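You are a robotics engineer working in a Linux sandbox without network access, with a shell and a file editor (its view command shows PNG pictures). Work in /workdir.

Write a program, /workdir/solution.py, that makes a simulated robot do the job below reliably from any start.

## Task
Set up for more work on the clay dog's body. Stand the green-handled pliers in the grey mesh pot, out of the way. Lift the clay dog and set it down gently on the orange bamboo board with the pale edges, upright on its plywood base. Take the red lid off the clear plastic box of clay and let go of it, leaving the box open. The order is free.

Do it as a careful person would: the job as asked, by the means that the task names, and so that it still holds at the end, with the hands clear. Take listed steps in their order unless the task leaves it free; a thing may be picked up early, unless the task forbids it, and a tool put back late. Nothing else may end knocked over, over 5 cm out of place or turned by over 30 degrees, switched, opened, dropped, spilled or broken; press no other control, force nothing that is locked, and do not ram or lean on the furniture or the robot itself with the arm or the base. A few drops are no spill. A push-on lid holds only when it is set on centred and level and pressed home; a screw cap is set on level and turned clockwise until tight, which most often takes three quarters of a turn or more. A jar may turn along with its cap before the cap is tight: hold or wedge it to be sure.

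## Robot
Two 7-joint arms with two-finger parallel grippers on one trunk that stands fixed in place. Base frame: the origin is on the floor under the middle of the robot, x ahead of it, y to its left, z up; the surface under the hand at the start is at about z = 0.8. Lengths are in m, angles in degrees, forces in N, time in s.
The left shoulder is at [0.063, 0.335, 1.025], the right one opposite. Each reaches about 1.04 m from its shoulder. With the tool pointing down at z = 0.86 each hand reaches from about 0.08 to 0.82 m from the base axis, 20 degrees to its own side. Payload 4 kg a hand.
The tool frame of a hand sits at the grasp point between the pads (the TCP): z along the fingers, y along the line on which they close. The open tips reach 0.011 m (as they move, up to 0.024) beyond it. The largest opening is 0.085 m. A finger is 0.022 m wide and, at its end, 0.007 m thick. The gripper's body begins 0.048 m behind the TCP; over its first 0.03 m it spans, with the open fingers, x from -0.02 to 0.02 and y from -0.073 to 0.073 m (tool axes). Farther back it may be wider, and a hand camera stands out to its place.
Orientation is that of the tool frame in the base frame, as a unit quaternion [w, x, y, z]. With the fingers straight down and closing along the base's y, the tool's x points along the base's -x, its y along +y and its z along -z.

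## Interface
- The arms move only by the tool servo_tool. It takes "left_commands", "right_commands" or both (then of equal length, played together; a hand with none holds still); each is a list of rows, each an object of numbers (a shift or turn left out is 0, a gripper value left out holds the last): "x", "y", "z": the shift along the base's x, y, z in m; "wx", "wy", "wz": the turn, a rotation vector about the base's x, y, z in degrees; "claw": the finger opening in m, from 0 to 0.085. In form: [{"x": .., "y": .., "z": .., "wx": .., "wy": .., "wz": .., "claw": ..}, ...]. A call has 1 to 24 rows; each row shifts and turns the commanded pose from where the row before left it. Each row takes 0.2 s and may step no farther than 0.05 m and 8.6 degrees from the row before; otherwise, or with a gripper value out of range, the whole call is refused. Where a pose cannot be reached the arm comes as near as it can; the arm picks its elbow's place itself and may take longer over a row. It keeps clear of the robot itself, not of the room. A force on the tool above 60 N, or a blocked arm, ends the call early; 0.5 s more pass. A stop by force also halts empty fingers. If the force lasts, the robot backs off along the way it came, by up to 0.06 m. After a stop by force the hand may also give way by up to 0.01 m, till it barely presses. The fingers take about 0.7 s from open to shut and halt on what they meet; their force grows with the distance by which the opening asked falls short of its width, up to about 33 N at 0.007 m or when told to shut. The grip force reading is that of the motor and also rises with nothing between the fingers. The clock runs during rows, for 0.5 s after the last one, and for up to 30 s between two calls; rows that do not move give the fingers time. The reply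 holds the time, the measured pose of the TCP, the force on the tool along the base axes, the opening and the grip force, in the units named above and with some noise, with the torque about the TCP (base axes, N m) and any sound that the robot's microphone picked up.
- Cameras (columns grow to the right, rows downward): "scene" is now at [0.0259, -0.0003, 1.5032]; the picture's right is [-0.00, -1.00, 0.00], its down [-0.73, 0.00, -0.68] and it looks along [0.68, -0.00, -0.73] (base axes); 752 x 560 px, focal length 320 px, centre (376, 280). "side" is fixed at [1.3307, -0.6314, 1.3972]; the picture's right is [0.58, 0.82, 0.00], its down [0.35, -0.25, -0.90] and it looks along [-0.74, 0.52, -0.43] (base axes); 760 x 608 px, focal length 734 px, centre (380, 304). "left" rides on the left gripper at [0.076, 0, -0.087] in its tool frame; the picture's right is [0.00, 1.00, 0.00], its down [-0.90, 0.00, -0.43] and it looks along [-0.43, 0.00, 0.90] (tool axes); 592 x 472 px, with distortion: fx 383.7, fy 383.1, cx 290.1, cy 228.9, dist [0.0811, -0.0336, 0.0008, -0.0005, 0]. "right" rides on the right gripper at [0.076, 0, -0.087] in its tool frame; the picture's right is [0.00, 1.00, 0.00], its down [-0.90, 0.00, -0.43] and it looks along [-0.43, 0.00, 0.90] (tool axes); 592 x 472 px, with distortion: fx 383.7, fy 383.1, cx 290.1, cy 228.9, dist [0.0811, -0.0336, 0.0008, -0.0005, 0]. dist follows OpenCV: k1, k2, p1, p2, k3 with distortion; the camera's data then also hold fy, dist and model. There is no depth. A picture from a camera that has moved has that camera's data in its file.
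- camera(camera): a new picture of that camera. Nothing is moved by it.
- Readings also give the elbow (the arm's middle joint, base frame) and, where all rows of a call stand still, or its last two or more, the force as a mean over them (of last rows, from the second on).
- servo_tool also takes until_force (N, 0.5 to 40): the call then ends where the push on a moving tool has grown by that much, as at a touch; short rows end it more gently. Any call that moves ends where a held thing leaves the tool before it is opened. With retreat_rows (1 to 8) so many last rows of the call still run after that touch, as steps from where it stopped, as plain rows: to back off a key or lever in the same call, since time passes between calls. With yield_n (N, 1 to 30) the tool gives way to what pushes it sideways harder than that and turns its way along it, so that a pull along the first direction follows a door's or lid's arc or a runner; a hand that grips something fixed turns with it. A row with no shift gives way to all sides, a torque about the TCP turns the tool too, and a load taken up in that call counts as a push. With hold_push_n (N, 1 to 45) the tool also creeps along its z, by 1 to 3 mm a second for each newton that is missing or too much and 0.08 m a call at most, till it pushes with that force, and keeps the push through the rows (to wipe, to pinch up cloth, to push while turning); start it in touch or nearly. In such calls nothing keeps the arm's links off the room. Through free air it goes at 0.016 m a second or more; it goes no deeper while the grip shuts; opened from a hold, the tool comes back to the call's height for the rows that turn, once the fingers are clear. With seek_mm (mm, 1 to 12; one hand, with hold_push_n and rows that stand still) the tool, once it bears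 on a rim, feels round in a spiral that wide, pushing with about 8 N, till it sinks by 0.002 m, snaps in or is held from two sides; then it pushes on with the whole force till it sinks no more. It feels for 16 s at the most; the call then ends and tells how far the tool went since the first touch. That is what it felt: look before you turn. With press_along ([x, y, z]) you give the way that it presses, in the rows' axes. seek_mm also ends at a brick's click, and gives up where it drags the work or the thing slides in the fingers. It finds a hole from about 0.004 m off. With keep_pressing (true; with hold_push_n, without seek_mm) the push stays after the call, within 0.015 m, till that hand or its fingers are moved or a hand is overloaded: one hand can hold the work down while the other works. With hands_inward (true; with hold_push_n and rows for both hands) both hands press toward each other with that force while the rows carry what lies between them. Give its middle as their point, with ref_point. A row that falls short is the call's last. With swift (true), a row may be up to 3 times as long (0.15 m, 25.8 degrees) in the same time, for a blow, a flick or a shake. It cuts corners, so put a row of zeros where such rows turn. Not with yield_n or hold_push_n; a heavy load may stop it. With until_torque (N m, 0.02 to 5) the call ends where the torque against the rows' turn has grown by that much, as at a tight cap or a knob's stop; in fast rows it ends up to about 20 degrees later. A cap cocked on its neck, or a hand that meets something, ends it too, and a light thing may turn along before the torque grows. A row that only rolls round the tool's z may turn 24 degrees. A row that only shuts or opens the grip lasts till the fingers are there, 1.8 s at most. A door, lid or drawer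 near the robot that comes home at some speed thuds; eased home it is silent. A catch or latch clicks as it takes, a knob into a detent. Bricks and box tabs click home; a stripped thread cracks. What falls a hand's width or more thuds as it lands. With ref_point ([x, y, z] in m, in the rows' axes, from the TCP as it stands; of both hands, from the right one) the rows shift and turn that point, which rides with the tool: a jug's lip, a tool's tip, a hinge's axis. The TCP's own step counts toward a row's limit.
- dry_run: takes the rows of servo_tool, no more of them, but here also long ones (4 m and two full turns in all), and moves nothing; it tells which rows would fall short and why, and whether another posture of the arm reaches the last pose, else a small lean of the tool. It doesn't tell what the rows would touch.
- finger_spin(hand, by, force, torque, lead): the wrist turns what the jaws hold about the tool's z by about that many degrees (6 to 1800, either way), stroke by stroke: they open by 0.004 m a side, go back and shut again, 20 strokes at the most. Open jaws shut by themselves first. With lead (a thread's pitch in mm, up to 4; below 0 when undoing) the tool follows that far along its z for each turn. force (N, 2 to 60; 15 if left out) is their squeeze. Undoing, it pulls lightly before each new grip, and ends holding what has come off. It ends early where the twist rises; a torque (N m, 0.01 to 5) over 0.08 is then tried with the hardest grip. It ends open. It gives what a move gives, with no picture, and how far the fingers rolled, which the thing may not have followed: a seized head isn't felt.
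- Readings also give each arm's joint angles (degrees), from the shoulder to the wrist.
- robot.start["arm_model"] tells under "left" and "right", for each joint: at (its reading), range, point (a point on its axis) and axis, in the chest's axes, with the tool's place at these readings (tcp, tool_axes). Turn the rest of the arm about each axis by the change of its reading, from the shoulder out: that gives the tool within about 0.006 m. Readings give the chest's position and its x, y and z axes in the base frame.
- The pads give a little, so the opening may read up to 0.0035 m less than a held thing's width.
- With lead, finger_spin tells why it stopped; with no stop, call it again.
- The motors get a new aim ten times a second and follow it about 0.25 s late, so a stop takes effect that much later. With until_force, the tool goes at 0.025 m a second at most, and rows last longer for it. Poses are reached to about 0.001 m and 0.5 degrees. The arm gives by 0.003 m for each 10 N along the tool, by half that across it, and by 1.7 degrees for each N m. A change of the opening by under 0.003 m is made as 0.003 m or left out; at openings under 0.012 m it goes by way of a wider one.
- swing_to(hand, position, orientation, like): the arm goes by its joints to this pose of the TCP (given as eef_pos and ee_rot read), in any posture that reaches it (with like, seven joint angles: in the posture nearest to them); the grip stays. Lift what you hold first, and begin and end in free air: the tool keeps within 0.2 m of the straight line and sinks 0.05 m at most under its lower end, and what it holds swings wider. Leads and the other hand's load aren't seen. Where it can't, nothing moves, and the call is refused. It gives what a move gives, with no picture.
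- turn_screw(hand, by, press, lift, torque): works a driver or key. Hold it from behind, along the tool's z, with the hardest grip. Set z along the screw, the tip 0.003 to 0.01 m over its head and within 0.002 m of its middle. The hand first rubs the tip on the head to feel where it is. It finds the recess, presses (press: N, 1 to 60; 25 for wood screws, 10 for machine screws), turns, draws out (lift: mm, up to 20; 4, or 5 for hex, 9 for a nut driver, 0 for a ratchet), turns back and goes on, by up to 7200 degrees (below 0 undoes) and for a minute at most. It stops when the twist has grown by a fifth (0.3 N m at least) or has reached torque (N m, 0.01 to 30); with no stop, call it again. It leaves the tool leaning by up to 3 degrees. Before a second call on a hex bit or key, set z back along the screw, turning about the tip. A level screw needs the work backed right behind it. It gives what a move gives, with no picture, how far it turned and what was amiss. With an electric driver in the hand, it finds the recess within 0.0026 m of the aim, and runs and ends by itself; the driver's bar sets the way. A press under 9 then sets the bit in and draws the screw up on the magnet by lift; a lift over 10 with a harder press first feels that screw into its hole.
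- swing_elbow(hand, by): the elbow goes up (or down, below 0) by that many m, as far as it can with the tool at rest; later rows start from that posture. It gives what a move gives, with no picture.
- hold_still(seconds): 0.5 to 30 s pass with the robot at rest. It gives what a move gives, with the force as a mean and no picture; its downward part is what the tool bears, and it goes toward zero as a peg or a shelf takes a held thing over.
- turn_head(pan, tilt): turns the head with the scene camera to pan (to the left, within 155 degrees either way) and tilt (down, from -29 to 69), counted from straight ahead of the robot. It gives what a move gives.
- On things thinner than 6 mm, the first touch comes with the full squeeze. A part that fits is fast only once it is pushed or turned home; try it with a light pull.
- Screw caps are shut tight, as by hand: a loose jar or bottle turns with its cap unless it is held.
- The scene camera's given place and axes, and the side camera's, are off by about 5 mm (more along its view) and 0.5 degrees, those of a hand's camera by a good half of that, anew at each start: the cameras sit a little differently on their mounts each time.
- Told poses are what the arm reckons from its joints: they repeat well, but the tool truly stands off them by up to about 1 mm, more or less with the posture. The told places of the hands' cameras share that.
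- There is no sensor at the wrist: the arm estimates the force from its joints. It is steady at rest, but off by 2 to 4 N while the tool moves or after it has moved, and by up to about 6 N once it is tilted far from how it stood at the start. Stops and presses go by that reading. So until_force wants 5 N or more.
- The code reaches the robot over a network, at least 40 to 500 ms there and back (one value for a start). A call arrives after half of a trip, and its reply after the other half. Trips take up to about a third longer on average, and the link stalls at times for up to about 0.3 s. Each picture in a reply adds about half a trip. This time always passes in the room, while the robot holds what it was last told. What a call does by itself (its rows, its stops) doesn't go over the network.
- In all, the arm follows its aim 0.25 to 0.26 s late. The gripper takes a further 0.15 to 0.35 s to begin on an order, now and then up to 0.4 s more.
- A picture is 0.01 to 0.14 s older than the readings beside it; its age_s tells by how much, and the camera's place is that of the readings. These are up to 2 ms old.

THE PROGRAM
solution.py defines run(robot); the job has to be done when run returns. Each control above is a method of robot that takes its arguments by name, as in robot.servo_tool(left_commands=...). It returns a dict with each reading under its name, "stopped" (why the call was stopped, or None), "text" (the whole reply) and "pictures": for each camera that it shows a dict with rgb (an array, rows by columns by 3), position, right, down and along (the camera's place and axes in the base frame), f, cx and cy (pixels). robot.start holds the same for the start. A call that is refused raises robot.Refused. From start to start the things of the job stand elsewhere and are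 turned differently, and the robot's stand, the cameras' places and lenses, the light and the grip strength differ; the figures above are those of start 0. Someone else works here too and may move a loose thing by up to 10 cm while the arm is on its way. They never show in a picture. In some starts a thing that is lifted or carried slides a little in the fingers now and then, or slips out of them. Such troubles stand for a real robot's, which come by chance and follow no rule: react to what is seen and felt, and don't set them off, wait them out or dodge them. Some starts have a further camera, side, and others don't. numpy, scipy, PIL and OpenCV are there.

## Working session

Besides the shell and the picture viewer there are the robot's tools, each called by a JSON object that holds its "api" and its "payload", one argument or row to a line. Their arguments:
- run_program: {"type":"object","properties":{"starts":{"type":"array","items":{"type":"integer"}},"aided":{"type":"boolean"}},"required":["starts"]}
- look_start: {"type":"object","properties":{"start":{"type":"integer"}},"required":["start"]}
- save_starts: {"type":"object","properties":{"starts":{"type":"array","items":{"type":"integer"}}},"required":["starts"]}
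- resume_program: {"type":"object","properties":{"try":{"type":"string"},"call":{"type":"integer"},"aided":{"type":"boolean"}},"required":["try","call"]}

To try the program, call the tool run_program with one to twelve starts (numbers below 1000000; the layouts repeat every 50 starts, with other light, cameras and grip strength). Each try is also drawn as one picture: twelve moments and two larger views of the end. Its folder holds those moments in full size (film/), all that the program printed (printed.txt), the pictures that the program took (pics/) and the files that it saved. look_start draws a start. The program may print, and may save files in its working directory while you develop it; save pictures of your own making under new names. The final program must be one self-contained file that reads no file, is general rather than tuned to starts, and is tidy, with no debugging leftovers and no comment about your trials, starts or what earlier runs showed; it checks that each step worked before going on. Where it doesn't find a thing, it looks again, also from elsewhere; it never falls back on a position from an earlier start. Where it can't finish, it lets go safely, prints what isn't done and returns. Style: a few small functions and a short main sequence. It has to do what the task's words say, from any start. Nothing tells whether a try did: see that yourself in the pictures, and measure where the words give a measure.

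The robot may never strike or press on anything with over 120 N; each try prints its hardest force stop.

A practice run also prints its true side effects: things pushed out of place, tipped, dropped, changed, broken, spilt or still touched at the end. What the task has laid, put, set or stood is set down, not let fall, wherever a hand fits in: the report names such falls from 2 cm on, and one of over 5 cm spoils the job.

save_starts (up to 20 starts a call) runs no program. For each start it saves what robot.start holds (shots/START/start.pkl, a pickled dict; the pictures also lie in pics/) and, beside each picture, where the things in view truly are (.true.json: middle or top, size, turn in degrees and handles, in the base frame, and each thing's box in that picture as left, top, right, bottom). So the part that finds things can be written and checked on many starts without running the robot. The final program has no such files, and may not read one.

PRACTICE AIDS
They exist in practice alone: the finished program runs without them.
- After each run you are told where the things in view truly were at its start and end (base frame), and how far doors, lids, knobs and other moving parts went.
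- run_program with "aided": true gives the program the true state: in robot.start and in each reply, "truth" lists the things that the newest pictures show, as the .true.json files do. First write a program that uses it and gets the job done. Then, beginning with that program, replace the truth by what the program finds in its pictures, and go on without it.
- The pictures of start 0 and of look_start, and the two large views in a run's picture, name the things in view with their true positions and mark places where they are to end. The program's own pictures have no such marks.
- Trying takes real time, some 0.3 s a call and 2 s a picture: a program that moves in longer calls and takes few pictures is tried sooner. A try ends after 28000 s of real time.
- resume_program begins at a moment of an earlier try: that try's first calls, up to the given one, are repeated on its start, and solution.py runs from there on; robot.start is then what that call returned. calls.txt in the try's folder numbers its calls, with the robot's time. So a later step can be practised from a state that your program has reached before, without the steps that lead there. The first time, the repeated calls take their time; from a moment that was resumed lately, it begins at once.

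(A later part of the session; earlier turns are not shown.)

```bash
cd /workdir; cat > truth.py <<'E'
import json,glob,pickle
def things(s):
    out={}
    for f in glob.glob(f'shots/{s}/pics/*.true.json'):
        for t in json.load(open(f))['things']: out.setdefault(t['name'],t)
    return out
def start(s): return pickle.load(open(f'shots/{s}/start.pkl','rb'))
if __name__=='__main__':
    for n in ['long-nosed pliers','tool pot','clay dog model','bamboo board','lid','scrap box']:
        print(n)
        for s in range(30):
            t=things(s).get(n)
            print('  ',s,t and (t['centre'],t.get('size'),t.get('yaw'),t.get('tilt'),t.get('foot_top_z')))
    for s in range(30):
        d=start(s); print(s,d['left_eef_pos'],d['right_eef_pos'],d['chest position'],d['head pan, tilt'],list(d['pictures']),d['pictures']['scene']['f'],d['pictures']['scene']['rgb'].shape, d['pictures']['left']['f'],d['pictures']['left']['rgb'].shape)
E
python3 truth.py
```

```text
long-nosed pliers
   0 ([0.743, 0.158, 0.871], [0.186, 0.038, 0.011], -121.0, 0, [0.865, 0.876])
   1 ([0.793, 0.108, 0.871], [0.186, 0.038, 0.011], -121.0, 0, [0.865, 0.876])
   2 ([0.843, 0.208, 0.871], [0.186, 0.038, 0.011], -121.0, 0, [0.865, 0.876])
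   3 ([0.743, 0.158, 0.871], [0.186, 0.038, 0.011], -121.0, 0, [0.865, 0.876])
   4 ([0.793, 0.108, 0.871], [0.186, 0.038, 0.011], -121.0, 0, [0.865, 0.876])
   5 ([0.793, 0.158, 0.871], [0.186, 0.038, 0.011], -121.0, 0, [0.865, 0.876])
   6 ([0.793, 0.108, 0.871], [0.186, 0.038, 0.011], -121.0, 0, [0.865, 0.876])
   7 ([0.743, 0.108, 0.871], [0.186, 0.038, 0.011], -121.0, 0, [0.865, 0.876])
   8 ([0.743, 0.208, 0.871], [0.186, 0.038, 0.011], -121.0, 0, [0.865, 0.876])
   9 ([0.843, 0.158, 0.871], [0.186, 0.038, 0.011], -121.0, 0, [0.865, 0.876])
   10 ([0.843, 0.158, 0.871], [0.186, 0.038, 0.011], -121.0, 0, [0.865, 0.876])
   11 ([0.793, 0.108, 0.871], [0.186, 0.038, 0.011], -121.0, 0, [0.865, 0.876])
   12 ([0.743, 0.158, 0.871], [0.186, 0.038, 0.011], -121.0, 0, [0.865, 0.876])
   13 ([0.843, 0.108, 0.871], [0.186, 0.038, 0.011], -121.0, 0, [0.865, 0.876])
   14 ([0.743, 0.158, 0.871], [0.186, 0.038, 0.011], -121.0, 0, [0.865, 0.876])
   15 ([0.743, 0.158, 0.871], [0.186, 0.038, 0.011], -121.0, 0, [0.865, 0.876])
   16 ([0.793, 0.158, 0.871], [0.186, 0.038, 0.011], -121.0, 0, [0.865, 0.876])
   17 ([0.793, 0.158, 0.871], [0.186, 0.038, 0.011], -121.0, 0, [0.865, 0.876])
   18 ([0.843, 0.158, 0.871], [0.186, 0.038, 0.011], -121.0, 0, [0.865, 0.876])
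   19 ([0.793, 0.158, 0.871], [0.186, 0.038, 0.011], -121.0, 0, [0.865, 0.876])
   20 ([0.793, 0.158, 0.871], [0.186, 0.038, 0.011], -121.0, 0, [0.865, 0.876])
   21 ([0.793, 0.158, 0.871], [0.186, 0.038, 0.011], -121.0, 0, [0.865, 0.876])
   22 ([0.843, 0.108, 0.871], [0.186, 0.038, 0.011], -121.0, 0, [0.865, 0.876])
   23 ([0.793, 0.108, 0.871], [0.186, 0.038, 0.011], -121.0, 0, [0.865, 0.876])
   24 ([0.793, 0.158, 0.871], [0.186, 0.038, 0.011], -121.0, 0, [0.865, 0.876])
   25 ([0.793, 0.208, 0.871], [0.186, 0.038, 0.011], -121.0, 0, [0.865, 0.876])
   26 ([0.843, 0.108, 0.871], [0.186, 0.038, 0.011], -121.0, 0, [0.865, 0.876])
   27 ([0.743, 0.108, 0.871], [0.186, 0.038, 0.011], -121.0, 0, [0.865, 0.876])
   28 ([0.743, 0.108, 0.871], [0.186, 0.038, 0.011], -121.0, 0, [0.865, 0.876])
   29 ([0.843, 0.108, 0.871], [0.186, 0.038, 0.011], -121.0, 0, [0.865, 0.876])
tool pot
   0 ([0.36, 0.421, 0.849], [0.08, 0.08, 0.098], -120.0, 0, [0.8, 0.898])
   1 ([0.506, 0.139, 0.849], [0.08, 0.08, 0.098], 87.0, 0, [0.8, 0.898])
   2 ([0.451, 0.424, 0.849], [0.08, 0.08, 0.098], 95.0, 0, [0.8, 0.898])
   3 ([0.343, 0.212, 0.849], [0.08, 0.08, 0.098], -50.0, 0, [0.8, 0.898])
   4 ([0.538, 0.247, 0.849], [0.08, 0.08, 0.098], 146.0, 0, [0.8, 0.898])
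   5 ([0.383, 0.42, 0.849], [0.08, 0.08, 0.098], 24.0, 0, [0.8, 0.898])
   6 ([0.443, 0.132, 0.849], [0.08, 0.08, 0.098], 84.0, 0, [0.8, 0.898])
   7 ([0.339, 0.392, 0.849], [0.08, 0.08, 0.098], 121.0, 0, [0.8, 0.898])
   8 ([0.369, 0.36, 0.849], [0.08, 0.08, 0.098], 30.0, 0, [0.8, 0.898])
   9 ([0.532, 0.27, 0.849], [0.08, 0.08, 0.098], -10.0, 0, [0.8, 0.898])
   10 ([0.543, 0.346, 0.849], [0.08, 0.08, 0.098], 169.0, 0, [0.8, 0.898])
   11 ([0.494, 0.414, 0.849], [0.08, 0.08, 0.098], -110.0, 0, [0.8, 0.898])
   12 ([0.372, 0.321, 0.849], [0.08, 0.08, 0.098], 140.0, 0, [0.8, 0.898])
   13 ([0.428, 0.345, 0.849], [0.08, 0.08, 0.098], -103.0, 0, [0.8, 0.898])
   14 ([0.4, 0.349, 0.849], [0.08, 0.08, 0.098], -74.0, 0, [0.8, 0.898])
   15 ([0.382, 0.211, 0.849], [0.08, 0.08, 0.098], -139.0, 0, [0.8, 0.898])
   16 ([0.389, 0.28, 0.849], [0.08, 0.08, 0.098], -100.0, 0, [0.8, 0.898])
   17 ([0.462, 0.377, 0.849], [0.08, 0.08, 0.098], -168.0, 0, [0.8, 0.898])
   18 ([0.443, 0.229, 0.849], [0.08, 0.08, 0.098], -84.0, 0, [0.8, 0.898])
   19 ([0.539, 0.352, 0.849], [0.08, 0.08, 0.098], -97.0, 0, [0.8, 0.898])
   20 ([0.497, 0.389, 0.849], [0.08, 0.08, 0.098], 102.0, 0, [0.8, 0.898])
   21 ([0.396, 0.286, 0.849], [0.08, 0.08, 0.098], 3.0, 0, [0.8, 0.898])
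   22 ([0.651, 0.226, 0.849], [0.08, 0.08, 0.098], -94.0, 0, [0.8, 0.898])
   23 ([0.591, 0.159, 0.849], [0.08, 0.08, 0.098], 168.0, 0, [0.8, 0.898])
   24 ([0.389, 0.242, 0.849], [0.08, 0.08, 0.098], 71.0, 0, [0.8, 0.898])
   25 ([0.466, 0.487, 0.849], [0.08, 0.08, 0.098], -93.0, 0, [0.8, 0.898])
   26 ([0.602, 0.269, 0.849], [0.08, 0.08, 0.098], -174.0, 0, [0.8, 0.898])
   27 ([0.395, 0.281, 0.849], [0.08, 0.08, 0.098], 65.0, 0, [0.8, 0.898])
   28 ([0.476, 0.242, 0.849], [0.08, 0.08, 0.098], 174.0, 0, [0.8, 0.898])
   29 ([0.579, 0.266, 0.849], [0.08, 0.08, 0.098], -56.0, 0, [0.8, 0.898])
clay dog model
   0 ([0.507, -0.322, 0.923], [0.127, 0.241, 0.246], 179.0, 0, [0.8, 1.046])
   1 ([0.429, -0.347, 0.923], [0.127, 0.241, 0.246], 38.0, 0, [0.8, 1.046])
   2 ([0.605, -0.317, 0.923], [0.127, 0.241, 0.246], -172.0, 0, [0.8, 1.046])
   3 ([0.438, -0.423, 0.923], [0.127, 0.241, 0.246], 168.0, 0, [0.8, 1.046])
   4 ([0.581, -0.295, 0.923], [0.127, 0.241, 0.246], 180.0, 0, [0.8, 1.046])
   5 ([0.553, -0.234, 0.923], [0.127, 0.241, 0.246], 150.0, 0, [0.8, 1.046])
   6 ([0.483, -0.389, 0.923], [0.127, 0.241, 0.246], 180.0, 0, [0.8, 1.046])
   7 ([0.459, -0.47, 0.923], [0.127, 0.241, 0.246], -27.0, 0, [0.8, 1.046])
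   8 ([0.506, -0.181, 0.923], [0.127, 0.241, 0.246], 173.0, 0, [0.8, 1.046])
   9 ([0.465, -0.22, 0.923], [0.127, 0.241, 0.246], 18.0, 0, [0.8, 1.046])
   10 ([0.485, -0.424, 0.923], [0.127, 0.241, 0.246], -91.0, 0, [0.8, 1.046])
   11 ([0.572, -0.287, 0.923], [0.127, 0.241, 0.246], -3.0, 0, [0.8, 1.046])
   12 ([0.491, -0.346, 0.923], [0.127, 0.241, 0.246], -108.0, 0, [0.8, 1.046])
   13 ([0.599, -0.475, 0.923], [0.127, 0.241, 0.246], -3.0, 0, [0.8, 1.046])
   14 ([0.371, -0.406, 0.923], [0.127, 0.241, 0.246], 23.0, 0, [0.8, 1.046])
   15 ([0.428, -0.142, 0.923], [0.127, 0.241, 0.246], 115.0, 0, [0.8, 1.046])
   16 ([0.45, -0.159, 0.923], [0.127, 0.241, 0.246], 180.0, 0, [0.8, 1.046])
   17 ([0.561, -0.175, 0.923], [0.127, 0.241, 0.246], -25.0, 0, [0.8, 1.046])
   18 ([0.591, -0.294, 0.923], [0.127, 0.241, 0.246], 108.0, 0, [0.8, 1.046])
   19 ([0.485, -0.436, 0.923], [0.127, 0.241, 0.246], -21.0, 0, [0.8, 1.046])
   20 ([0.475, -0.253, 0.923], [0.127, 0.241, 0.246], 63.0, 0, [0.8, 1.046])
   21 ([0.468, -0.293, 0.923], [0.127, 0.241, 0.246], -166.0, 0, [0.8, 1.046])
   22 ([0.501, -0.336, 0.923], [0.127, 0.241, 0.246], -141.0, 0, [0.8, 1.046])
   23 ([0.452, -0.241, 0.923], [0.127, 0.241, 0.246], -9.0, 0, [0.8, 1.046])
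   24 ([0.528, -0.319, 0.923], [0.127, 0.241, 0.246], 56.0, 0, [0.8, 1.046])
   25 ([0.437, -0.088, 0.923], [0.127, 0.241, 0.246], -11.0, 0, [0.8, 1.046])
   26 ([0.506, -0.417, 0.923], [0.127, 0.241, 0.246], 8.0, 0, [0.8, 1.046])
   27 ([0.53, -0.351, 0.923], [0.127, 0.241, 0.246], -70.0, 0, [0.8, 1.046])
   28 ([0.401, -0.384, 0.923], [0.127, 0.241, 0.246], -141.0, 0, [0.8, 1.046])
   29 ([0.51, -0.161, 0.923], [0.127, 0.241, 0.246], 66.0, 0, [0.8, 1.046])
bamboo board
   0 ([0.838, 0.102, 0.86], [0.235, 0.35, 0.011], -69.0, 0, [0.855, 0.866])
   1 ([0.888, 0.052, 0.86], [0.235, 0.35, 0.011], -69.0, 0, [0.855, 0.866])
   2 ([0.938, 0.152, 0.86], [0.235, 0.35, 0.011], -69.0, 0, [0.855, 0.866])
   3 ([0.838, 0.102, 0.86], [0.235, 0.35, 0.011], -69.0, 0, [0.855, 0.866])
   4 ([0.888, 0.052, 0.86], [0.235, 0.35, 0.011], -69.0, 0, [0.855, 0.866])
   5 ([0.888, 0.102, 0.86], [0.235, 0.35, 0.011], -69.0, 0, [0.855, 0.866])
   6 ([0.888, 0.052, 0.86], [0.235, 0.35, 0.011], -69.0, 0, [0.855, 0.866])
   7 ([0.838, 0.052, 0.86], [0.235, 0.35, 0.011], -69.0, 0, [0.855, 0.866])
   8 ([0.838, 0.152, 0.86], [0.235, 0.35, 0.011], -69.0, 0, [0.855, 0.866])
   9 ([0.938, 0.102, 0.86], [0.235, 0.35, 0.011], -69.0, 0, [0.855, 0.866])
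   10 ([0.938, 0.102, 0.86], [0.235, 0.35, 0.011], -69.0, 0, [0.855, 0.866])
   11 ([0.888, 0.052, 0.86], [0.235, 0.35, 0.011], -69.0, 0, [0.855, 0.866])
   12 ([0.838, 0.102, 0.86], [0.235, 0.35, 0.011], -69.0, 0, [0.855, 0.866])
   13 ([0.938, 0.052, 0.86], [0.235, 0.35, 0.011], -69.0, 0, [0.855, 0.866])
   14 ([0.838, 0.102, 0.86], [0.235, 0.35, 0.011], -69.0, 0, [0.855, 0.866])
   15 ([0.838, 0.102, 0.86], [0.235, 0.35, 0.011], -69.0, 0, [0.855, 0.866])
   16 ([0.888, 0.102, 0.86], [0.235, 0.35, 0.011], -69.0, 0, [0.855, 0.866])
   17 ([0.888, 0.102, 0.86], [0.235, 0.35, 0.011], -69.0, 0, [0.855, 0.866])
   18 ([0.938, 0.102, 0.86], [0.235, 0.35, 0.011], -69.0, 0, [0.855, 0.866])
   19 ([0.888, 0.102, 0.86], [0.235, 0.35, 0.011], -69.0, 0, [0.855, 0.866])
   20 ([0.888, 0.102, 0.86], [0.235, 0.35, 0.011], -69.0, 0, [0.855, 0.866])
   21 ([0.888, 0.102, 0.86], [0.235, 0.35, 0.011], -69.0, 0, [0.855, 0.866])
   22 ([0.938, 0.052, 0.86], [0.235, 0.35, 0.011], -69.0, 0, [0.855, 0.866])
   23 ([0.888, 0.052, 0.86], [0.235, 0.35, 0.011], -69.0, 0, [0.855, 0.866])
   24 ([0.888, 0.102, 0.86], [0.235, 0.35, 0.011], -69.0, 0, [0.855, 0.866])
   25 ([0.888, 0.152, 0.86], [0.235, 0.35, 0.011], -69.0, 0, [0.855, 0.866])
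   26 ([0.938, 0.052, 0.86], [0.235, 0.35, 0.011], -69.0, 0, [0.855, 0.866])
   27 ([0.838, 0.052, 0.86], [0.235, 0.35, 0.011], -69.0, 0, [0.855, 0.866])
   28 ([0.838, 0.052, 0.86], [0.235, 0.35, 0.011], -69.0, 0, [0.855, 0.866])
   29 ([0.938, 0.052, 0.86], [0.235, 0.35, 0.011], -69.0, 0, [0.855, 0.866])
lid
   0 ([0.42, 0.07, 0.859], [0.17, 0.098, 0.017], 0.0, 0, [0.851, 0.868])
   1 ([0.47, 0.02, 0.859], [0.17, 0.098, 0.017], 0.0, 0, [0.851, 0.868])
   2 ([0.52, 0.12, 0.859], [0.17, 0.098, 0.017], 0.0, 0, [0.851, 0.868])
   3 ([0.42, 0.07, 0.859], [0.17, 0.098, 0.017], 0.0, 0, [0.851, 0.868])
   4 ([0.47, 0.02, 0.859], [0.17, 0.098, 0.017], 0.0, 0, [0.851, 0.868])
   5 ([0.47, 0.07, 0.859], [0.17, 0.098, 0.017], 0.0, 0, [0.851, 0.868])
   6 ([0.47, 0.02, 0.859], [0.17, 0.098, 0.017], 0.0, 0, [0.851, 0.868])
   7 ([0.42, 0.02, 0.859], [0.17, 0.098, 0.017], 0.0, 0, [0.851, 0.868])
   8 ([0.42, 0.12, 0.859], [0.17, 0.098, 0.017], 0.0, 0, [0.851, 0.868])
   9 ([0.52, 0.07, 0.859], [0.17, 0.098, 0.017], 0.0, 0, [0.851, 0.868])
   10 ([0.52, 0.07, 0.859], [0.17, 0.098, 0.017], 0.0, 0, [0.851, 0.868])
   11 ([0.47, 0.02, 0.859], [0.17, 0.098, 0.017], 0.0, 0, [0.851, 0.868])
   12 ([0.42, 0.07, 0.859], [0.17, 0.098, 0.017], 0.0, 0, [0.851, 0.868])
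   13 ([0.52, 0.02, 0.859], [0.17, 0.098, 0.017], 0.0, 0, [0.851, 0.868])
   14 ([0.42, 0.07, 0.859], [0.17, 0.098, 0.017], 0.0, 0, [0.851, 0.868])
   15 ([0.42, 0.07, 0.859], [0.17, 0.098, 0.017], 0.0, 0, [0.851, 0.868])
   16 ([0.47, 0.07, 0.859], [0.17, 0.098, 0.017], 0.0, 0, [0.851, 0.868])
   17 ([0.47, 0.07, 0.859], [0.17, 0.098, 0.017], 0.0, 0, [0.851, 0.868])
   18 ([0.52, 0.07, 0.859], [0.17, 0.098, 0.017], 0.0, 0, [0.851, 0.868])
   19 ([0.47, 0.07, 0.859], [0.17, 0.098, 0.017], 0.0, 0, [0.851, 0.868])
   20 ([0.47, 0.07, 0.859], [0.17, 0.098, 0.017], 0.0, 0, [0.851, 0.868])
   21 ([0.47, 0.07, 0.859], [0.17, 0.098, 0.017], 0.0, 0, [0.851, 0.868])
   22 ([0.52, 0.02, 0.859], [0.17, 0.098, 0.017], 0.0, 0, [0.851, 0.868])
   23 ([0.47, 0.02, 0.859], [0.17, 0.098, 0.017], 0.0, 0, [0.851, 0.868])
   24 ([0.47, 0.07, 0.859], [0.17, 0.098, 0.017], 0.0, 0, [0.851, 0.868])
   25 ([0.47, 0.12, 0.859], [0.17, 0.098, 0.017], 0.0, 0, [0.851, 0.868])
   26 ([0.52, 0.02, 0.859], [0.17, 0.098, 0.017], 0.0, 0, [0.851, 0.868])
   27 ([0.42, 0.02, 0.859], [0.17, 0.098, 0.017], 0.0, 0, [0.851, 0.868])
   28 ([0.42, 0.02, 0.859], [0.17, 0.098, 0.017], 0.0, 0, [0.851, 0.868])
   29 ([0.52, 0.02, 0.859], [0.17, 0.098, 0.017], 0.0, 0, [0.851, 0.868])
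scrap box
   0 ([0.42, 0.07, 0.83], [0.162, 0.09, 0.061], 0.0, 0, [0.8, 0.861])
   1 ([0.47, 0.02, 0.83], [0.162, 0.09, 0.061], 0.0, 0, [0.8, 0.861])
   2 ([0.52, 0.12, 0.83], [0.162, 0.09, 0.061], 0.0, 0, [0.8, 0.861])
   3 ([0.42, 0.07, 0.83], [0.162, 0.09, 0.061], 0.0, 0, [0.8, 0.861])
   4 ([0.47, 0.02, 0.83], [0.162, 0.09, 0.061], 0.0, 0, [0.8, 0.861])
   5 ([0.47, 0.07, 0.83], [0.162, 0.09, 0.061], 0.0, 0, [0.8, 0.861])
   6 ([0.47, 0.02, 0.83], [0.162, 0.09, 0.061], 0.0, 0, [0.8, 0.861])
   7 ([0.42, 0.02, 0.83], [0.162, 0.09, 0.061], 0.0, 0, [0.8, 0.861])
   8 ([0.42, 0.12, 0.83], [0.162, 0.09, 0.061], 0.0, 0, [0.8, 0.861])
   9 ([0.52, 0.07, 0.83], [0.162, 0.09, 0.061], 0.0, 0, [0.8, 0.861])
   10 ([0.52, 0.07, 0.83], [0.162, 0.09, 0.061], 0.0, 0, [0.8, 0.861])
   11 ([0.47, 0.02, 0.83], [0.162, 0.09, 0.061], 0.0, 0, [0.8, 0.861])
   12 ([0.42, 0.07, 0.83], [0.162, 0.09, 0.061], 0.0, 0, [0.8, 0.861])
   13 ([0.52, 0.02, 0.83], [0.162, 0.09, 0.061], 0.0, 0, [0.8, 0.861])
   14 ([0.42, 0.07, 0.83], [0.162, 0.09, 0.061], 0.0, 0, [0.8, 0.861])
   15 ([0.42, 0.07, 0.83], [0.162, 0.09, 0.061], 0.0, 0, [0.8, 0.861])
   16 ([0.47, 0.07, 0.83], [0.162, 0.09, 0.061], 0.0, 0, [0.8, 0.861])
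   17 ([0.47, 0.07, 0.83], [0.162, 0.09, 0.061], 0.0, 0, [0.8, 0.861])
   18 ([0.52, 0.07, 0.83], [0.162, 0.09, 0.061], 0.0, 0, [0.8, 0.861])
   19 ([0.47, 0.07, 0.83], [0.162, 0.09, 0.061], 0.0, 0, [0.8, 0.861])
   20 ([0.47, 0.07, 0.83], [0.162, 0.09, 0.061], 0.0, 0, [0.8, 0.861])
   21 ([0.47, 0.07, 0.83], [0.162, 0.09, 0.061], 0.0, 0, [0.8, 0.861])
   22 ([0.52, 0.02, 0.83], [0.162, 0.09, 0.061], 0.0, 0, [0.8, 0.861])
   23 ([0.47, 0.02, 0.83], [0.162, 0.09, 0.061], 0.0, 0, [0.8, 0.861])
   24 ([0.47, 0.07, 0.83], [0.162, 0.09, 0.061], 0.0, 0, [0.8, 0.861])
   25 ([0.47, 0.12, 0.83], [0.162, 0.09, 0.061], 0.0, 0, [0.8, 0.861])
   26 ([0.52, 0.02, 0.83], [0.162, 0.09, 0.061], 0.0, 0, [0.8, 0.861])
   27 ([0.42, 0.02, 0.83], [0.162, 0.09, 0.061], 0.0, 0, [0.8, 0.861])
   28 ([0.42, 0.02, 0.83], [0.162, 0.09, 0.061], 0.0, 0, [0.8, 0.861])
   29 ([0.52, 0.02, 0.83], [0.162, 0.09, 0.061], 0.0, 0, [0.8, 0.861])
0 [0.3229, 0.193, 1.2249] [0.45, -0.0944, 1.1241] [-0.0, -0.0, 1.0247] [-0.2, 47.2] ['scene', 'right', 'left', 'side'] 320.0 (560, 752, 3) 383.7 (472, 592, 3)
1 [0.4359, 0.1463, 1.1441] [0.4395, -0.1329, 1.128] [-0.0002, -0.0, 1.0248] [-15.0, 55.2] ['scene', 'right', 'left', 'side'] 354.9 (560, 752, 3) 383.7 (472, 592, 3)
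2 [0.3625, 0.2829, 1.1764] [0.4531, -0.0796, 1.0989] [-0.0, 0.0002, 1.0247] [-2.4, 53.4] ['scene', 'right', 'left', 'side'] 298.6 (560, 752, 3) 383.7 (472, 592, 3)
3 [0.4125, 0.2034, 1.1303] [0.4398, -0.1331, 1.0986] [-0.0, -0.0002, 1.0247] [-16.8, 57.7] ['scene', 'right', 'left', 'side'] 351.7 (560, 752, 3) 383.7 (472, 592, 3)
4 [0.3344, 0.1722, 1.2197] [0.4298, -0.1612, 1.0989] [0.0, -0.0001, 1.0248] [-13.4, 41.5] ['scene', 'right', 'left', 'side'] 292.2 (560, 752, 3) 383.7 (472, 592, 3)
5 [0.3728, 0.2701, 1.1407] [0.3655, -0.0883, 1.1938] [-0.0001, -0.0001, 1.025] [2.1, 50.2] ['scene', 'right', 'left', 'side'] 376.6 (560, 752, 3) 383.7 (472, 592, 3)
6 [0.4373, 0.1415, 1.1231] [0.4108, -0.2068, 1.1654] [0.0002, -0.0, 1.0247] [-19.2, 49.6] ['scene', 'right', 'left', 'side'] 343.7 (560, 752, 3) 383.7 (472, 592, 3)
7 [0.3409, 0.1588, 1.209] [0.3502, -0.1375, 1.1774] [-0.0, 0.0001, 1.0249] [-7.6, 50.6] ['scene', 'right', 'left', 'side'] 282.0 (560, 752, 3) 383.7 (472, 592, 3)
8 [0.3912, 0.2416, 1.1215] [0.3646, -0.0889, 1.1833] [-0.0001, 0.0, 1.0248] [10.5, 52.0] ['scene', 'right', 'left', 'side'] 292.1 (560, 752, 3) 383.7 (472, 592, 3)
9 [0.3961, 0.2332, 1.1799] [0.436, -0.1459, 1.0986] [0.0001, 0.0001, 1.0249] [-10.7, 49.4] ['scene', 'right', 'left', 'side'] 364.5 (560, 752, 3) 383.7 (472, 592, 3)
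10 [0.328, 0.1835, 1.2025] [0.4221, -0.1821, 1.1356] [-0.0002, -0.0, 1.0248] [-9.9, 52.7] ['scene', 'right', 'left', 'side'] 331.0 (560, 752, 3) 383.7 (472, 592, 3)
11 [0.4013, 0.224, 1.1538] [0.428, -0.1678, 1.1275] [-0.0001, 0.0002, 1.0248] [1.9, 46.7] ['scene', 'right', 'left', 'side'] 322.8 (560, 752, 3) 383.7 (472, 592, 3)
12 [0.3306, 0.1793, 1.1875] [0.434, -0.154, 1.0989] [-0.0001, -0.0, 1.0248] [-5.5, 46.0] ['scene', 'right', 'left', 'side'] 378.0 (560, 752, 3) 383.7 (472, 592, 3)
13 [0.3455, 0.1484, 1.2077] [0.4188, -0.19, 1.1209] [0.0, -0.0001, 1.0248] [-4.6, 44.7] ['scene', 'right', 'left', 'side'] 299.1 (560, 752, 3) 383.7 (472, 592, 3)
14 [0.3298, 0.1792, 1.2193] [0.3655, -0.0895, 1.1853] [-0.0, 0.0, 1.0249] [-11.5, 46.9] ['scene', 'right', 'left', 'side'] 285.0 (560, 752, 3) 383.7 (472, 592, 3)
15 [0.4112, 0.2043, 1.1469] [0.4534, -0.076, 1.099] [-0.0001, -0.0002, 1.0249] [-11.7, 50.8] ['scene', 'right', 'left', 'side'] 362.9 (560, 752, 3) 383.7 (472, 592, 3)
16 [0.3712, 0.2706, 1.1543] [0.3549, -0.1248, 1.1681] [-0.0, 0.0, 1.0248] [4.2, 41.4] ['scene', 'right', 'left', 'side'] 332.4 (560, 752, 3) 383.7 (472, 592, 3)
17 [0.3886, 0.2453, 1.1428] [0.3714, -0.0592, 1.1607] [-0.0001, 0.0001, 1.0248] [11.4, 46.2] ['scene', 'right', 'left', 'side'] 282.5 (560, 752, 3) 383.7 (472, 592, 3)
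18 [0.4131, 0.2022, 1.1635] [0.3572, -0.1173, 1.1519] [-0.0, 0.0001, 1.0248] [-1.5, 40.5] ['scene', 'right', 'left', 'side'] 359.1 (560, 752, 3) 383.7 (472, 592, 3)
19 [0.4227, 0.1818, 1.1321] [0.3677, -0.0785, 1.1916] [-0.0001, -0.0001, 1.0249] [-11.3, 47.9] ['scene', 'right', 'left', 'side'] 320.5 (560, 752, 3) 383.7 (472, 592, 3)
20 [0.3959, 0.2338, 1.133] [0.3692, -0.072, 1.1674] [0.0, -0.0001, 1.0248] [-1.3, 53.3] ['scene', 'right', 'left', 'side'] 302.2 (560, 752, 3) 383.7 (472, 592, 3)
21 [0.417, 0.1936, 1.1313] [0.4362, -0.1458, 1.133] [0.0, 0.0001, 1.0247] [-10.4, 53.3] ['scene', 'right', 'left', 'side'] 387.2 (560, 752, 3) 383.7 (472, 592, 3)
22 [0.4029, 0.223, 1.1631] [0.3557, -0.1235, 1.1859] [0.0001, -0.0, 1.0248] [-17.2, 47.2] ['scene', 'right', 'left', 'side'] 312.0 (560, 752, 3) 383.7 (472, 592, 3)
23 [0.3458, 0.1484, 1.196] [0.4435, -0.1211, 1.0988] [0.0, 0.0001, 1.0249] [-13.1, 52.0] ['scene', 'right', 'left', 'side'] 306.7 (560, 752, 3) 383.7 (472, 592, 3)
24 [0.3331, 0.1746, 1.1833] [0.4424, -0.1241, 1.0989] [-0.0002, -0.0001, 1.0247] [-9.3, 52.5] ['scene', 'right', 'left', 'side'] 387.9 (560, 752, 3) 383.7 (472, 592, 3)
25 [0.3828, 0.2549, 1.1713] [0.3764, -0.0064, 1.1434] [-0.0001, -0.0002, 1.0249] [8.4, 49.5] ['scene', 'right', 'left', 'side'] 340.3 (560, 752, 3) 383.7 (472, 592, 3)
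26 [0.351, 0.1351, 1.1863] [0.435, -0.1495, 1.1229] [-0.0001, 0.0, 1.0248] [-13.1, 45.0] ['scene', 'right', 'left', 'side'] 368.8 (560, 752, 3) 383.7 (472, 592, 3)
27 [0.3955, 0.2342, 1.1568] [0.4341, -0.1513, 1.0981] [0.0002, -0.0002, 1.0249] [-6.2, 44.9] ['scene', 'right', 'left', 'side'] 314.2 (560, 752, 3) 383.7 (472, 592, 3)
28 [0.3376, 0.1658, 1.1717] [0.3605, -0.1063, 1.1888] [-0.0, 0.0, 1.0249] [-14.3, 48.2] ['scene', 'right', 'left', 'side'] 333.4 (560, 752, 3) 383.7 (472, 592, 3)
29 [0.4053, 0.2172, 1.1561] [0.3647, -0.0924, 1.1616] [-0.0001, -0.0002, 1.0247] [4.3, 42.8] ['scene', 'right', 'left', 'side'] 352.3 (560, 752, 3) 383.7 (472, 592, 3)
```

```bash
cd /workdir; mkdir -p view; python3 -c "
from PIL import Image
import truth
for k in range(2):
    W=Image.new('RGB',(3*660,4*300))
    for i in range(12):
        s=k*12+i
        im=Image.fromarray(truth.start(s)['pictures']['scene']['rgb'])
        w,h=im.size
        W.paste(im.crop((w//2-330,h//2-140,w//2+330,h//2+160)),((i%3)*660,(i//3)*300))
    W.save(f'view/m{k}.png')
"
```

```text
(no output)
```

View /workdir/view/m0.png

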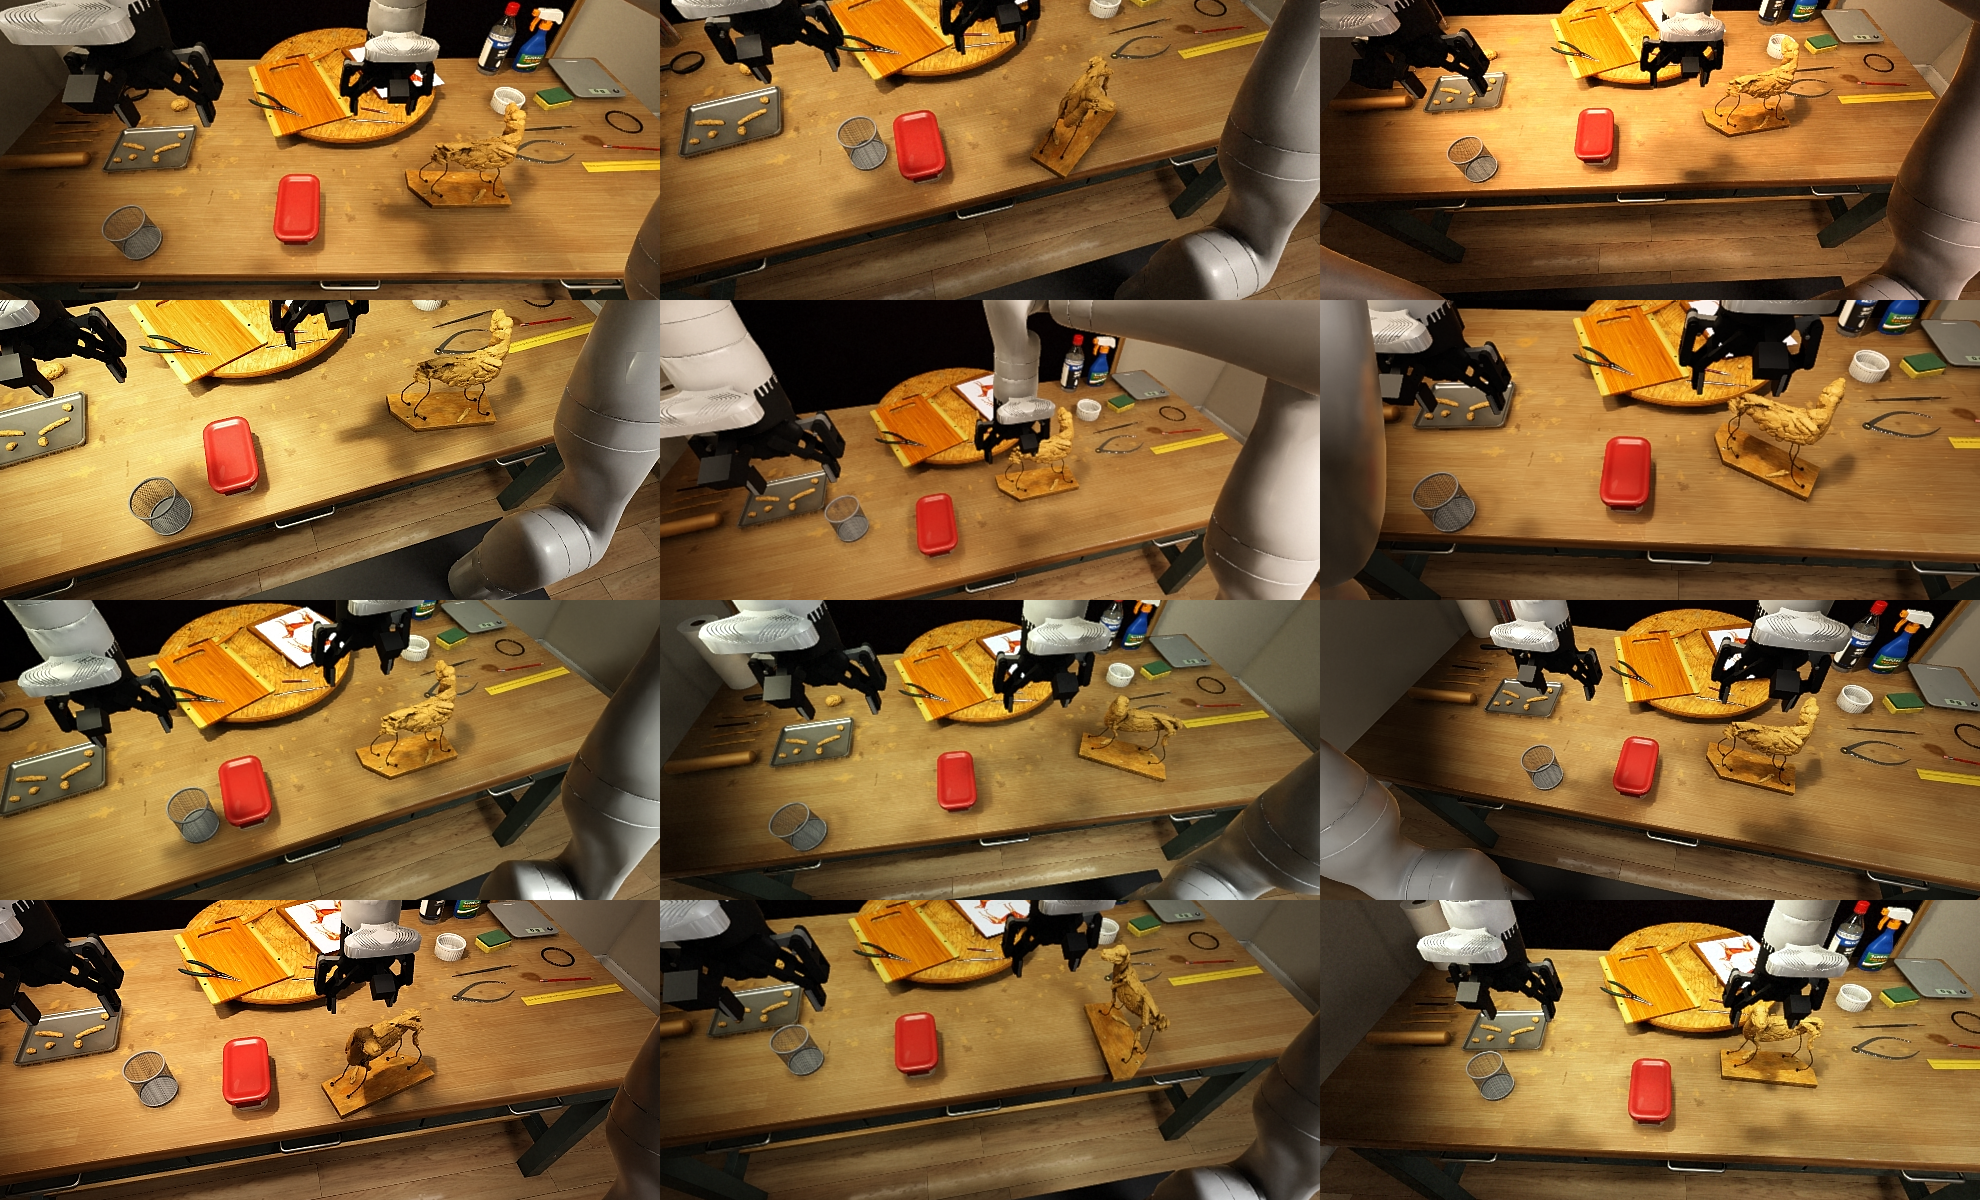

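```bash
cd /workdir; python3 -c "
from PIL import Image
import truth
im=Image.fromarray(truth.start(0)['pictures']['side']['rgb'])
W=Image.new('RGB',(1500,900))
W.paste(im.crop((100,270,350,500)).resize((900,828),Image.LANCZOS),(0,0))
W.paste(im.crop((355,270,475,370)).resize((600,500),Image.LANCZOS),(900,0))
W.paste(im.crop((495,215,695,395)).resize((444,400),Image.LANCZOS),(900,500))
W.save('view/a.png')
"
```

```text
(no output)
```

View /workdir/view/a.png

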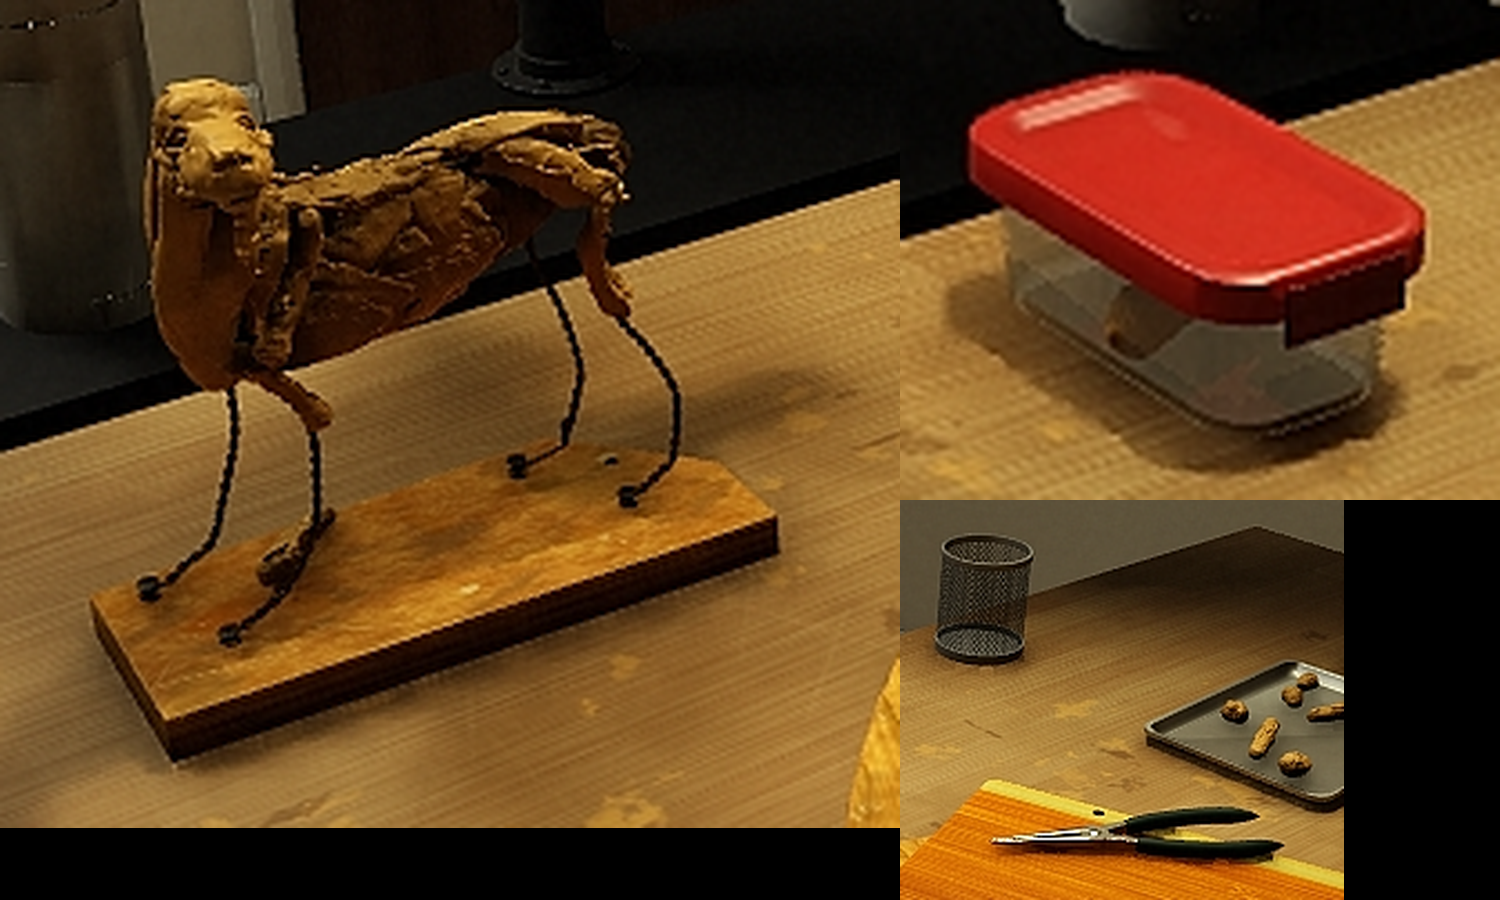

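```bash
cd /workdir; cat > lib.py <<'E'
import numpy as np, cv2, pickle
from scipy.spatial.transform import Rotation as Rot

def unit(v):
    v=np.asarray(v,float); return v/np.linalg.norm(v)
def frame(z,y):
    z=unit(z); y=np.asarray(y,float); y=unit(y-z*(y@z)); return np.column_stack([np.cross(y,z),y,z])
def rot(axis,deg): return Rot.from_rotvec(unit(axis)*np.radians(deg)).as_matrix()
DOWN=frame([0,0,-1],[0,1,0])
def quat(R):
    q=Rot.from_matrix(R).as_quat(); return [float(q[3]),float(q[0]),float(q[1]),float(q[2])]
CAM_P=np.array([0.076,0,-0.087]); CAM_A=unit([-0.4284,0,0.9036])
class Bot:
    def __init__(s,robot):
        s.r=robot; s.last=robot.start; s.n=0; s.truth={}; s.note(robot.start)
    def note(s,rep):
        if 'left_eef_pos' in rep: s.last=rep
        t=rep.get('truth')
        if t:
            if isinstance(t,dict): t=t.get('things',t)
            try:
                for x in t: s.truth[x['name']]=x
            except Exception as e: print('truth?',t)
        return rep
    def pose(s,h):
        q=s.last[h+'_ee_rot']; return np.array(s.last[h+'_eef_pos'],float),Rot.from_quat([q[1],q[2],q[3],q[0]]).as_matrix()
    def rows(s,h,p,R,claw=None,step=0.04,turn=8.0,n=None):
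        p0,R0=s.pose(h); d=np.asarray(p,float)-p0; w=np.degrees(Rot.from_matrix(R@R0.T).as_rotvec())
        n=n or max(1,int(np.ceil(max(np.linalg.norm(d)/step,np.linalg.norm(w)/turn))))
        row=dict(zip(['x','y','z','wx','wy','wz'],map(float,np.r_[d,w]/n)))
        if claw is not None: row['claw']=claw
        return [dict(row) for _ in range(n)]
    def move(s,h,p,R=None,claw=None,step=0.04,turn=8.0,say=True,**kw):
        if R is None: R=s.pose(h)[1]
        rows=s.rows(h,p,R,claw,step,turn)
        for i in range(0,len(rows),24):
            rep=s.note(s.r.servo_tool(**{h+'_commands':rows[i:i+24]},**kw))
            if rep['stopped']: break
        if say: s.say(h,p,R)
        return rep
    def say(s,h,p=None,R=None):
        p1,R1=s.pose(h); l=s.last
        e='' if p is None else 'err %s %.1f'%(np.round((p1-p)*1000,1),np.degrees(Rot.from_matrix(R@R1.T).magnitude()))
        print('t%.1f'%l['clock'],h,np.round(p1,4),e,'F',l[h+'_ft_force'],'M',l[h+'_moment'],'w',l[h+'_gripper_width'],'g',l[h+'_grasp_force'],'q',np.round(l[h+'_joint angles']).astype(int).tolist(),l['stopped'] or '',[x for x in l['text'].split('\n') if 'sound' in x.lower()] or '')
    def grip(s,h,w):
        rep=s.note(s.r.servo_tool(**{h+'_commands':[{'claw':w}]})); s.say(h); return rep
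    def swing(s,h,p,R,like=None):
        kw={} if like is None else {'like':list(map(float,like))}
        rep=s.note(s.r.swing_to(hand=h,position=list(map(float,p)),orientation=quat(R),**kw)); s.say(h,p,R); return rep
    def pic(s,c,name=None):
        rep=s.note(s.r.camera(camera=c)); P=rep['pictures'][c]
        if name: pickle.dump((P,dict(s.truth),{k:v for k,v in s.last.items() if k!='pictures'}),open(name+'.pkl','wb')); cv2.imwrite(name+'.png',P['rgb'][:,:,::-1])
        return P
def view_pose(target,R,dist):
    return np.asarray(target,float)-R@CAM_A*dist-R@CAM_P
E
cat > mk.sh <<'E'
#!/bin/bash
cat lib.py $1 > solution.py
E
chmod +x mk.sh
cat > e1.py <<'E'
def run(robot):
    b=Bot(robot); print(robot.start.get('truth'))
    T=b.truth; lid=np.array(T['lid']['centre']); dog=np.array(T['clay dog model']['centre']); pl=np.array(T['long-nosed pliers']['centre']); bo=np.array(T['bamboo board']['centre']); pot=np.array(T['tool pot']['centre'])
    rep=b.move('right',[0.35,-0.35,1.2],DOWN); print(rep['text'], list(rep['pictures']))
    R=rot([0,1,0],25)@DOWN
    b.move('left',view_pose(lid,R,0.25),R); b.pic('left','lid_top')
    # from the left side, low
    R=frame([0,-1,-0.25],[1,0,0])
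    if R[2,0]<0: R=R@np.diag([-1,-1,1])
    b.move('left',lid+[0,0.15,0.2],R); b.move('left',lid+[0,0.12,0.02],R); b.pic('left','lid_side')
    b.move('left',lid+[0,0.15,0.25],R)
    R=DOWN
    b.move('left',view_pose(pl,R,0.22),R); b.pic('left','pliers')
    R=rot([0,1,0],10)@DOWN
    b.move('left',view_pose(bo,R,0.42),R); b.pic('left','board')
    R=rot([0,1,0],25)@DOWN
    b.move('left',view_pose(pot,R,0.3),R); b.pic('left','pot')
    b.move('right',view_pose(dog,R,0.38),R); b.pic('right','dog_top')
    b.pic('scene','scene')
E
./mk.sh e1.py
```

```text
(no output)
```

{"api": "run_program", "payload": {
  "starts": [0],
  "aided": true
}}

```text
start 0: the program ran to its end; ended at 33 s after 16 calls; force stops 0; side effects: none; picture: runs/003_start0/film.png
truly, at the start (base frame, m): long-nosed pliers middle [0.743, 0.158, 0.871], turned -121.0 degrees; tool pot middle [0.36, 0.421, 0.849], turned -120.0 degrees; clay dog model middle [0.507, -0.322, 0.923], turned 179.0 degrees; bamboo board middle [0.838, 0.102, 0.86], turned -69.0 degrees; scrap box middle [0.42, 0.07, 0.83], turned 0.0 degrees; lid middle [0.42, 0.07, 0.859], turned 0.0 degrees; thick clay roll middle [0.418, 0.072, 0.82]; steel spatula middle [0.695, -0.138, 0.858], turned -95.0 degrees; purple clay shaper middle [0.74, -0.136, 0.858], turned -107.0 degrees; clay strip middle [0.467, -0.369, 0.823]; clay nugget middle [0.762, -0.205, 0.86]
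truly, at the end (base frame, m): long-nosed pliers middle [0.743, 0.158, 0.871], turned -121.0 degrees; tool pot middle [0.36, 0.421, 0.849], turned -120.0 degrees; clay dog model middle [0.507, -0.322, 0.923], turned 179.0 degrees; bamboo board middle [0.838, 0.102, 0.86], turned -69.0 degrees; scrap box middle [0.42, 0.07, 0.83], turned 0.0 degrees; clay pellet middle [0.599, 0.477, 0.812]; clay pellet middle [0.607, 0.544, 0.811]; clay coil middle [0.642, 0.458, 0.81]; clay pellet middle [0.596, 0.582, 0.81]; aluminium tray middle [0.645, 0.505, 0.806], turned -86.0 degrees; clay coil middle [0.648, 0.557, 0.809]; clay pellet middle [0.687, 0.432, 0.812]; clay strip middle [0.467, -0.369, 0.823]; lid middle [0.42, 0.07, 0.859], turned 0.0 degrees; left bench drawer middle [0.521, 0.53, 0.663], slid to 0.0 (shut 0.0, open 0.36); thick clay roll middle [0.418, 0.072, 0.82]
truly, parts that move: pliers arm turns from 0 (shut) to 32 (open) degrees: 0 at the start, 0 to 0 on the way, 0 at the end; middle bench drawer slides from 0 (shut) to 360 (open) mm: 0 at the start, 0 to 0 on the way, 0 at the end; left bench drawer slides from 0 (shut) to 360 (open) mm: 0 at the start, 0 to 0 on the way, 0 at the end; plywood turntable turns from 0 (shut) to 360 (open) degrees: 0 at the start, 0 to 0 on the way, 0 at the end
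, 'corners': [[0.484, -0.387, 0.825], [0.454, -0.347, 0.822], [0.449, -0.352, 0.822], [0.479, -0.387, 0.827]], 'top_z': 0.829}, {'name': 'clay nugget', 'centre': [0.762, -0.205, 0.86], 'corners': [[0.77, -0.209, 0.858], [0.763, -0.197, 0.858], [0.754, -0.204, 0.861], [0.763, -0.213, 0.861]], 'top_z': 0.866}]
t4.1 right [ 0.3493 -0.3492  1.2001] err [-0.7  0.8  0.1] 0.5 F [-0.2, 2.6, 2.1] M [-0.22, -0.14, 0.04] w 0.0851 g 0.0 q [-82, 19, -106, 79, 19, 105, 159]  
clock: 4.1
left_eef_pos: [0.3229, 0.193, 1.2249]
left_ee_rot: [-0.001, 0.0, 1.0, 0.0]
left_ft_force: [1.2, 0.4, -0.7]
left_moment: [0.02, 0.37, -0.09]
left_gripper_width: 0.0851
left_grasp_force: 0.2
left_joint angles: [33.0, -0.8, 5.7, 74.3, 0.1, 106.5, 152.6]
left_elbow: [0.059, 0.3369, 1.446]
right_eef_pos: [0.3493, -0.3492, 1.2001]
right_ee_rot: [0.004, 0.0, 1.0, 0.0]
right_ft_force: [-0.2, 2.6, 2.1]
right_moment: [-0.22, -0.14, 0.04]
right_gripper_width: 0.0851
right_grasp_force: 0.0
right_joint angles: [-81.5, 19.0, -106.4, 79.4, 19.1, 104.9, 159.4]
right_elbow: [0.0659, -0.462, 1.425]
right joints allow a turn about the tool's z of: [360.0, -40.0]
chest position: [-0.0, -0.0, 1.0247]
chest axes: [[1.0, 0.0, 0.0001], [0.0, 1.0, 0.0], [-0.0001, 0.0, 1.0]]
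head pan, tilt: [-0.2, 47.2] []
t6.8 left [0.4512 0.0697 0.997 ] err [ 0.7 -0.3 -1. ] 0.3 F [0.7, -0.3, 2.3] M [-0.32, 0.05, -0.03] w 0.0851 g 0.1 q [29, 41, 5, 61, -13, 101, 156]  
t11.3 left [0.4198 0.2205 1.0602] err [-0.2  0.5  1.2] 0.3 F [0.0, -0.9, -2.3] M [-0.44, 0.2, -0.2] w 0.0851 g 0.1 q [-18, 31, 14, 112, -62, 101, 151]  
t13.3 left [0.4195 0.1903 0.8785] err [-0.5  0.3 -0.5] 0.4 F [0.6, -1.1, -1.6] M [-0.24, 0.24, -0.4] w 0.0851 g 0.1 q [-16, 56, 11, 116, -67, 88, 175]  
t16.4 left [0.4197 0.2201 1.1097] err [-0.3  0.1  0.7] 0.2 F [1.0, -0.2, -3.0] M [-0.55, 0.39, -0.09] w 0.0851 g 0.1 q [-19, 26, 13, 109, -62, 104, 143]  
t20.4 left [0.7239 0.1588 0.982 ] err [-0.9  0.8 -0.8] 0.3 F [1.8, 0.5, -0.6] M [-0.13, 0.41, -0.08] w 0.0851 g 0.0 q [15, 68, 19, 2, -19, 110, 166]  
t22.4 left [0.724  0.1589 0.982 ] err [ -62.4   56.9 -184.1] 10.1 F [1.9, 0.9, -0.9] M [-0.13, 0.48, -0.02] w 0.0851 g 0.1 q [15, 67, 19, 3, -19, 110, 166]  
t27.0 left [0.3908 0.4212 1.0381] err [0.6 0.2 0.1] 0.4 F [2.6, -0.9, -0.4] M [-0.23, 0.55, -0.22] w 0.0851 g 0.1 q [-36, 29, -39, 82, 16, 100, 176]  
t31.5 right [ 0.4455 -0.3357  1.1963] err [-91.2 -13.7   4.3] 12.5 F [-2.6, 0.1, 0.7] M [0.0, -0.39, -0.02] w 0.0851 g 0.1 q [-13, 22, -21, 54, 6, 118, 175]
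```

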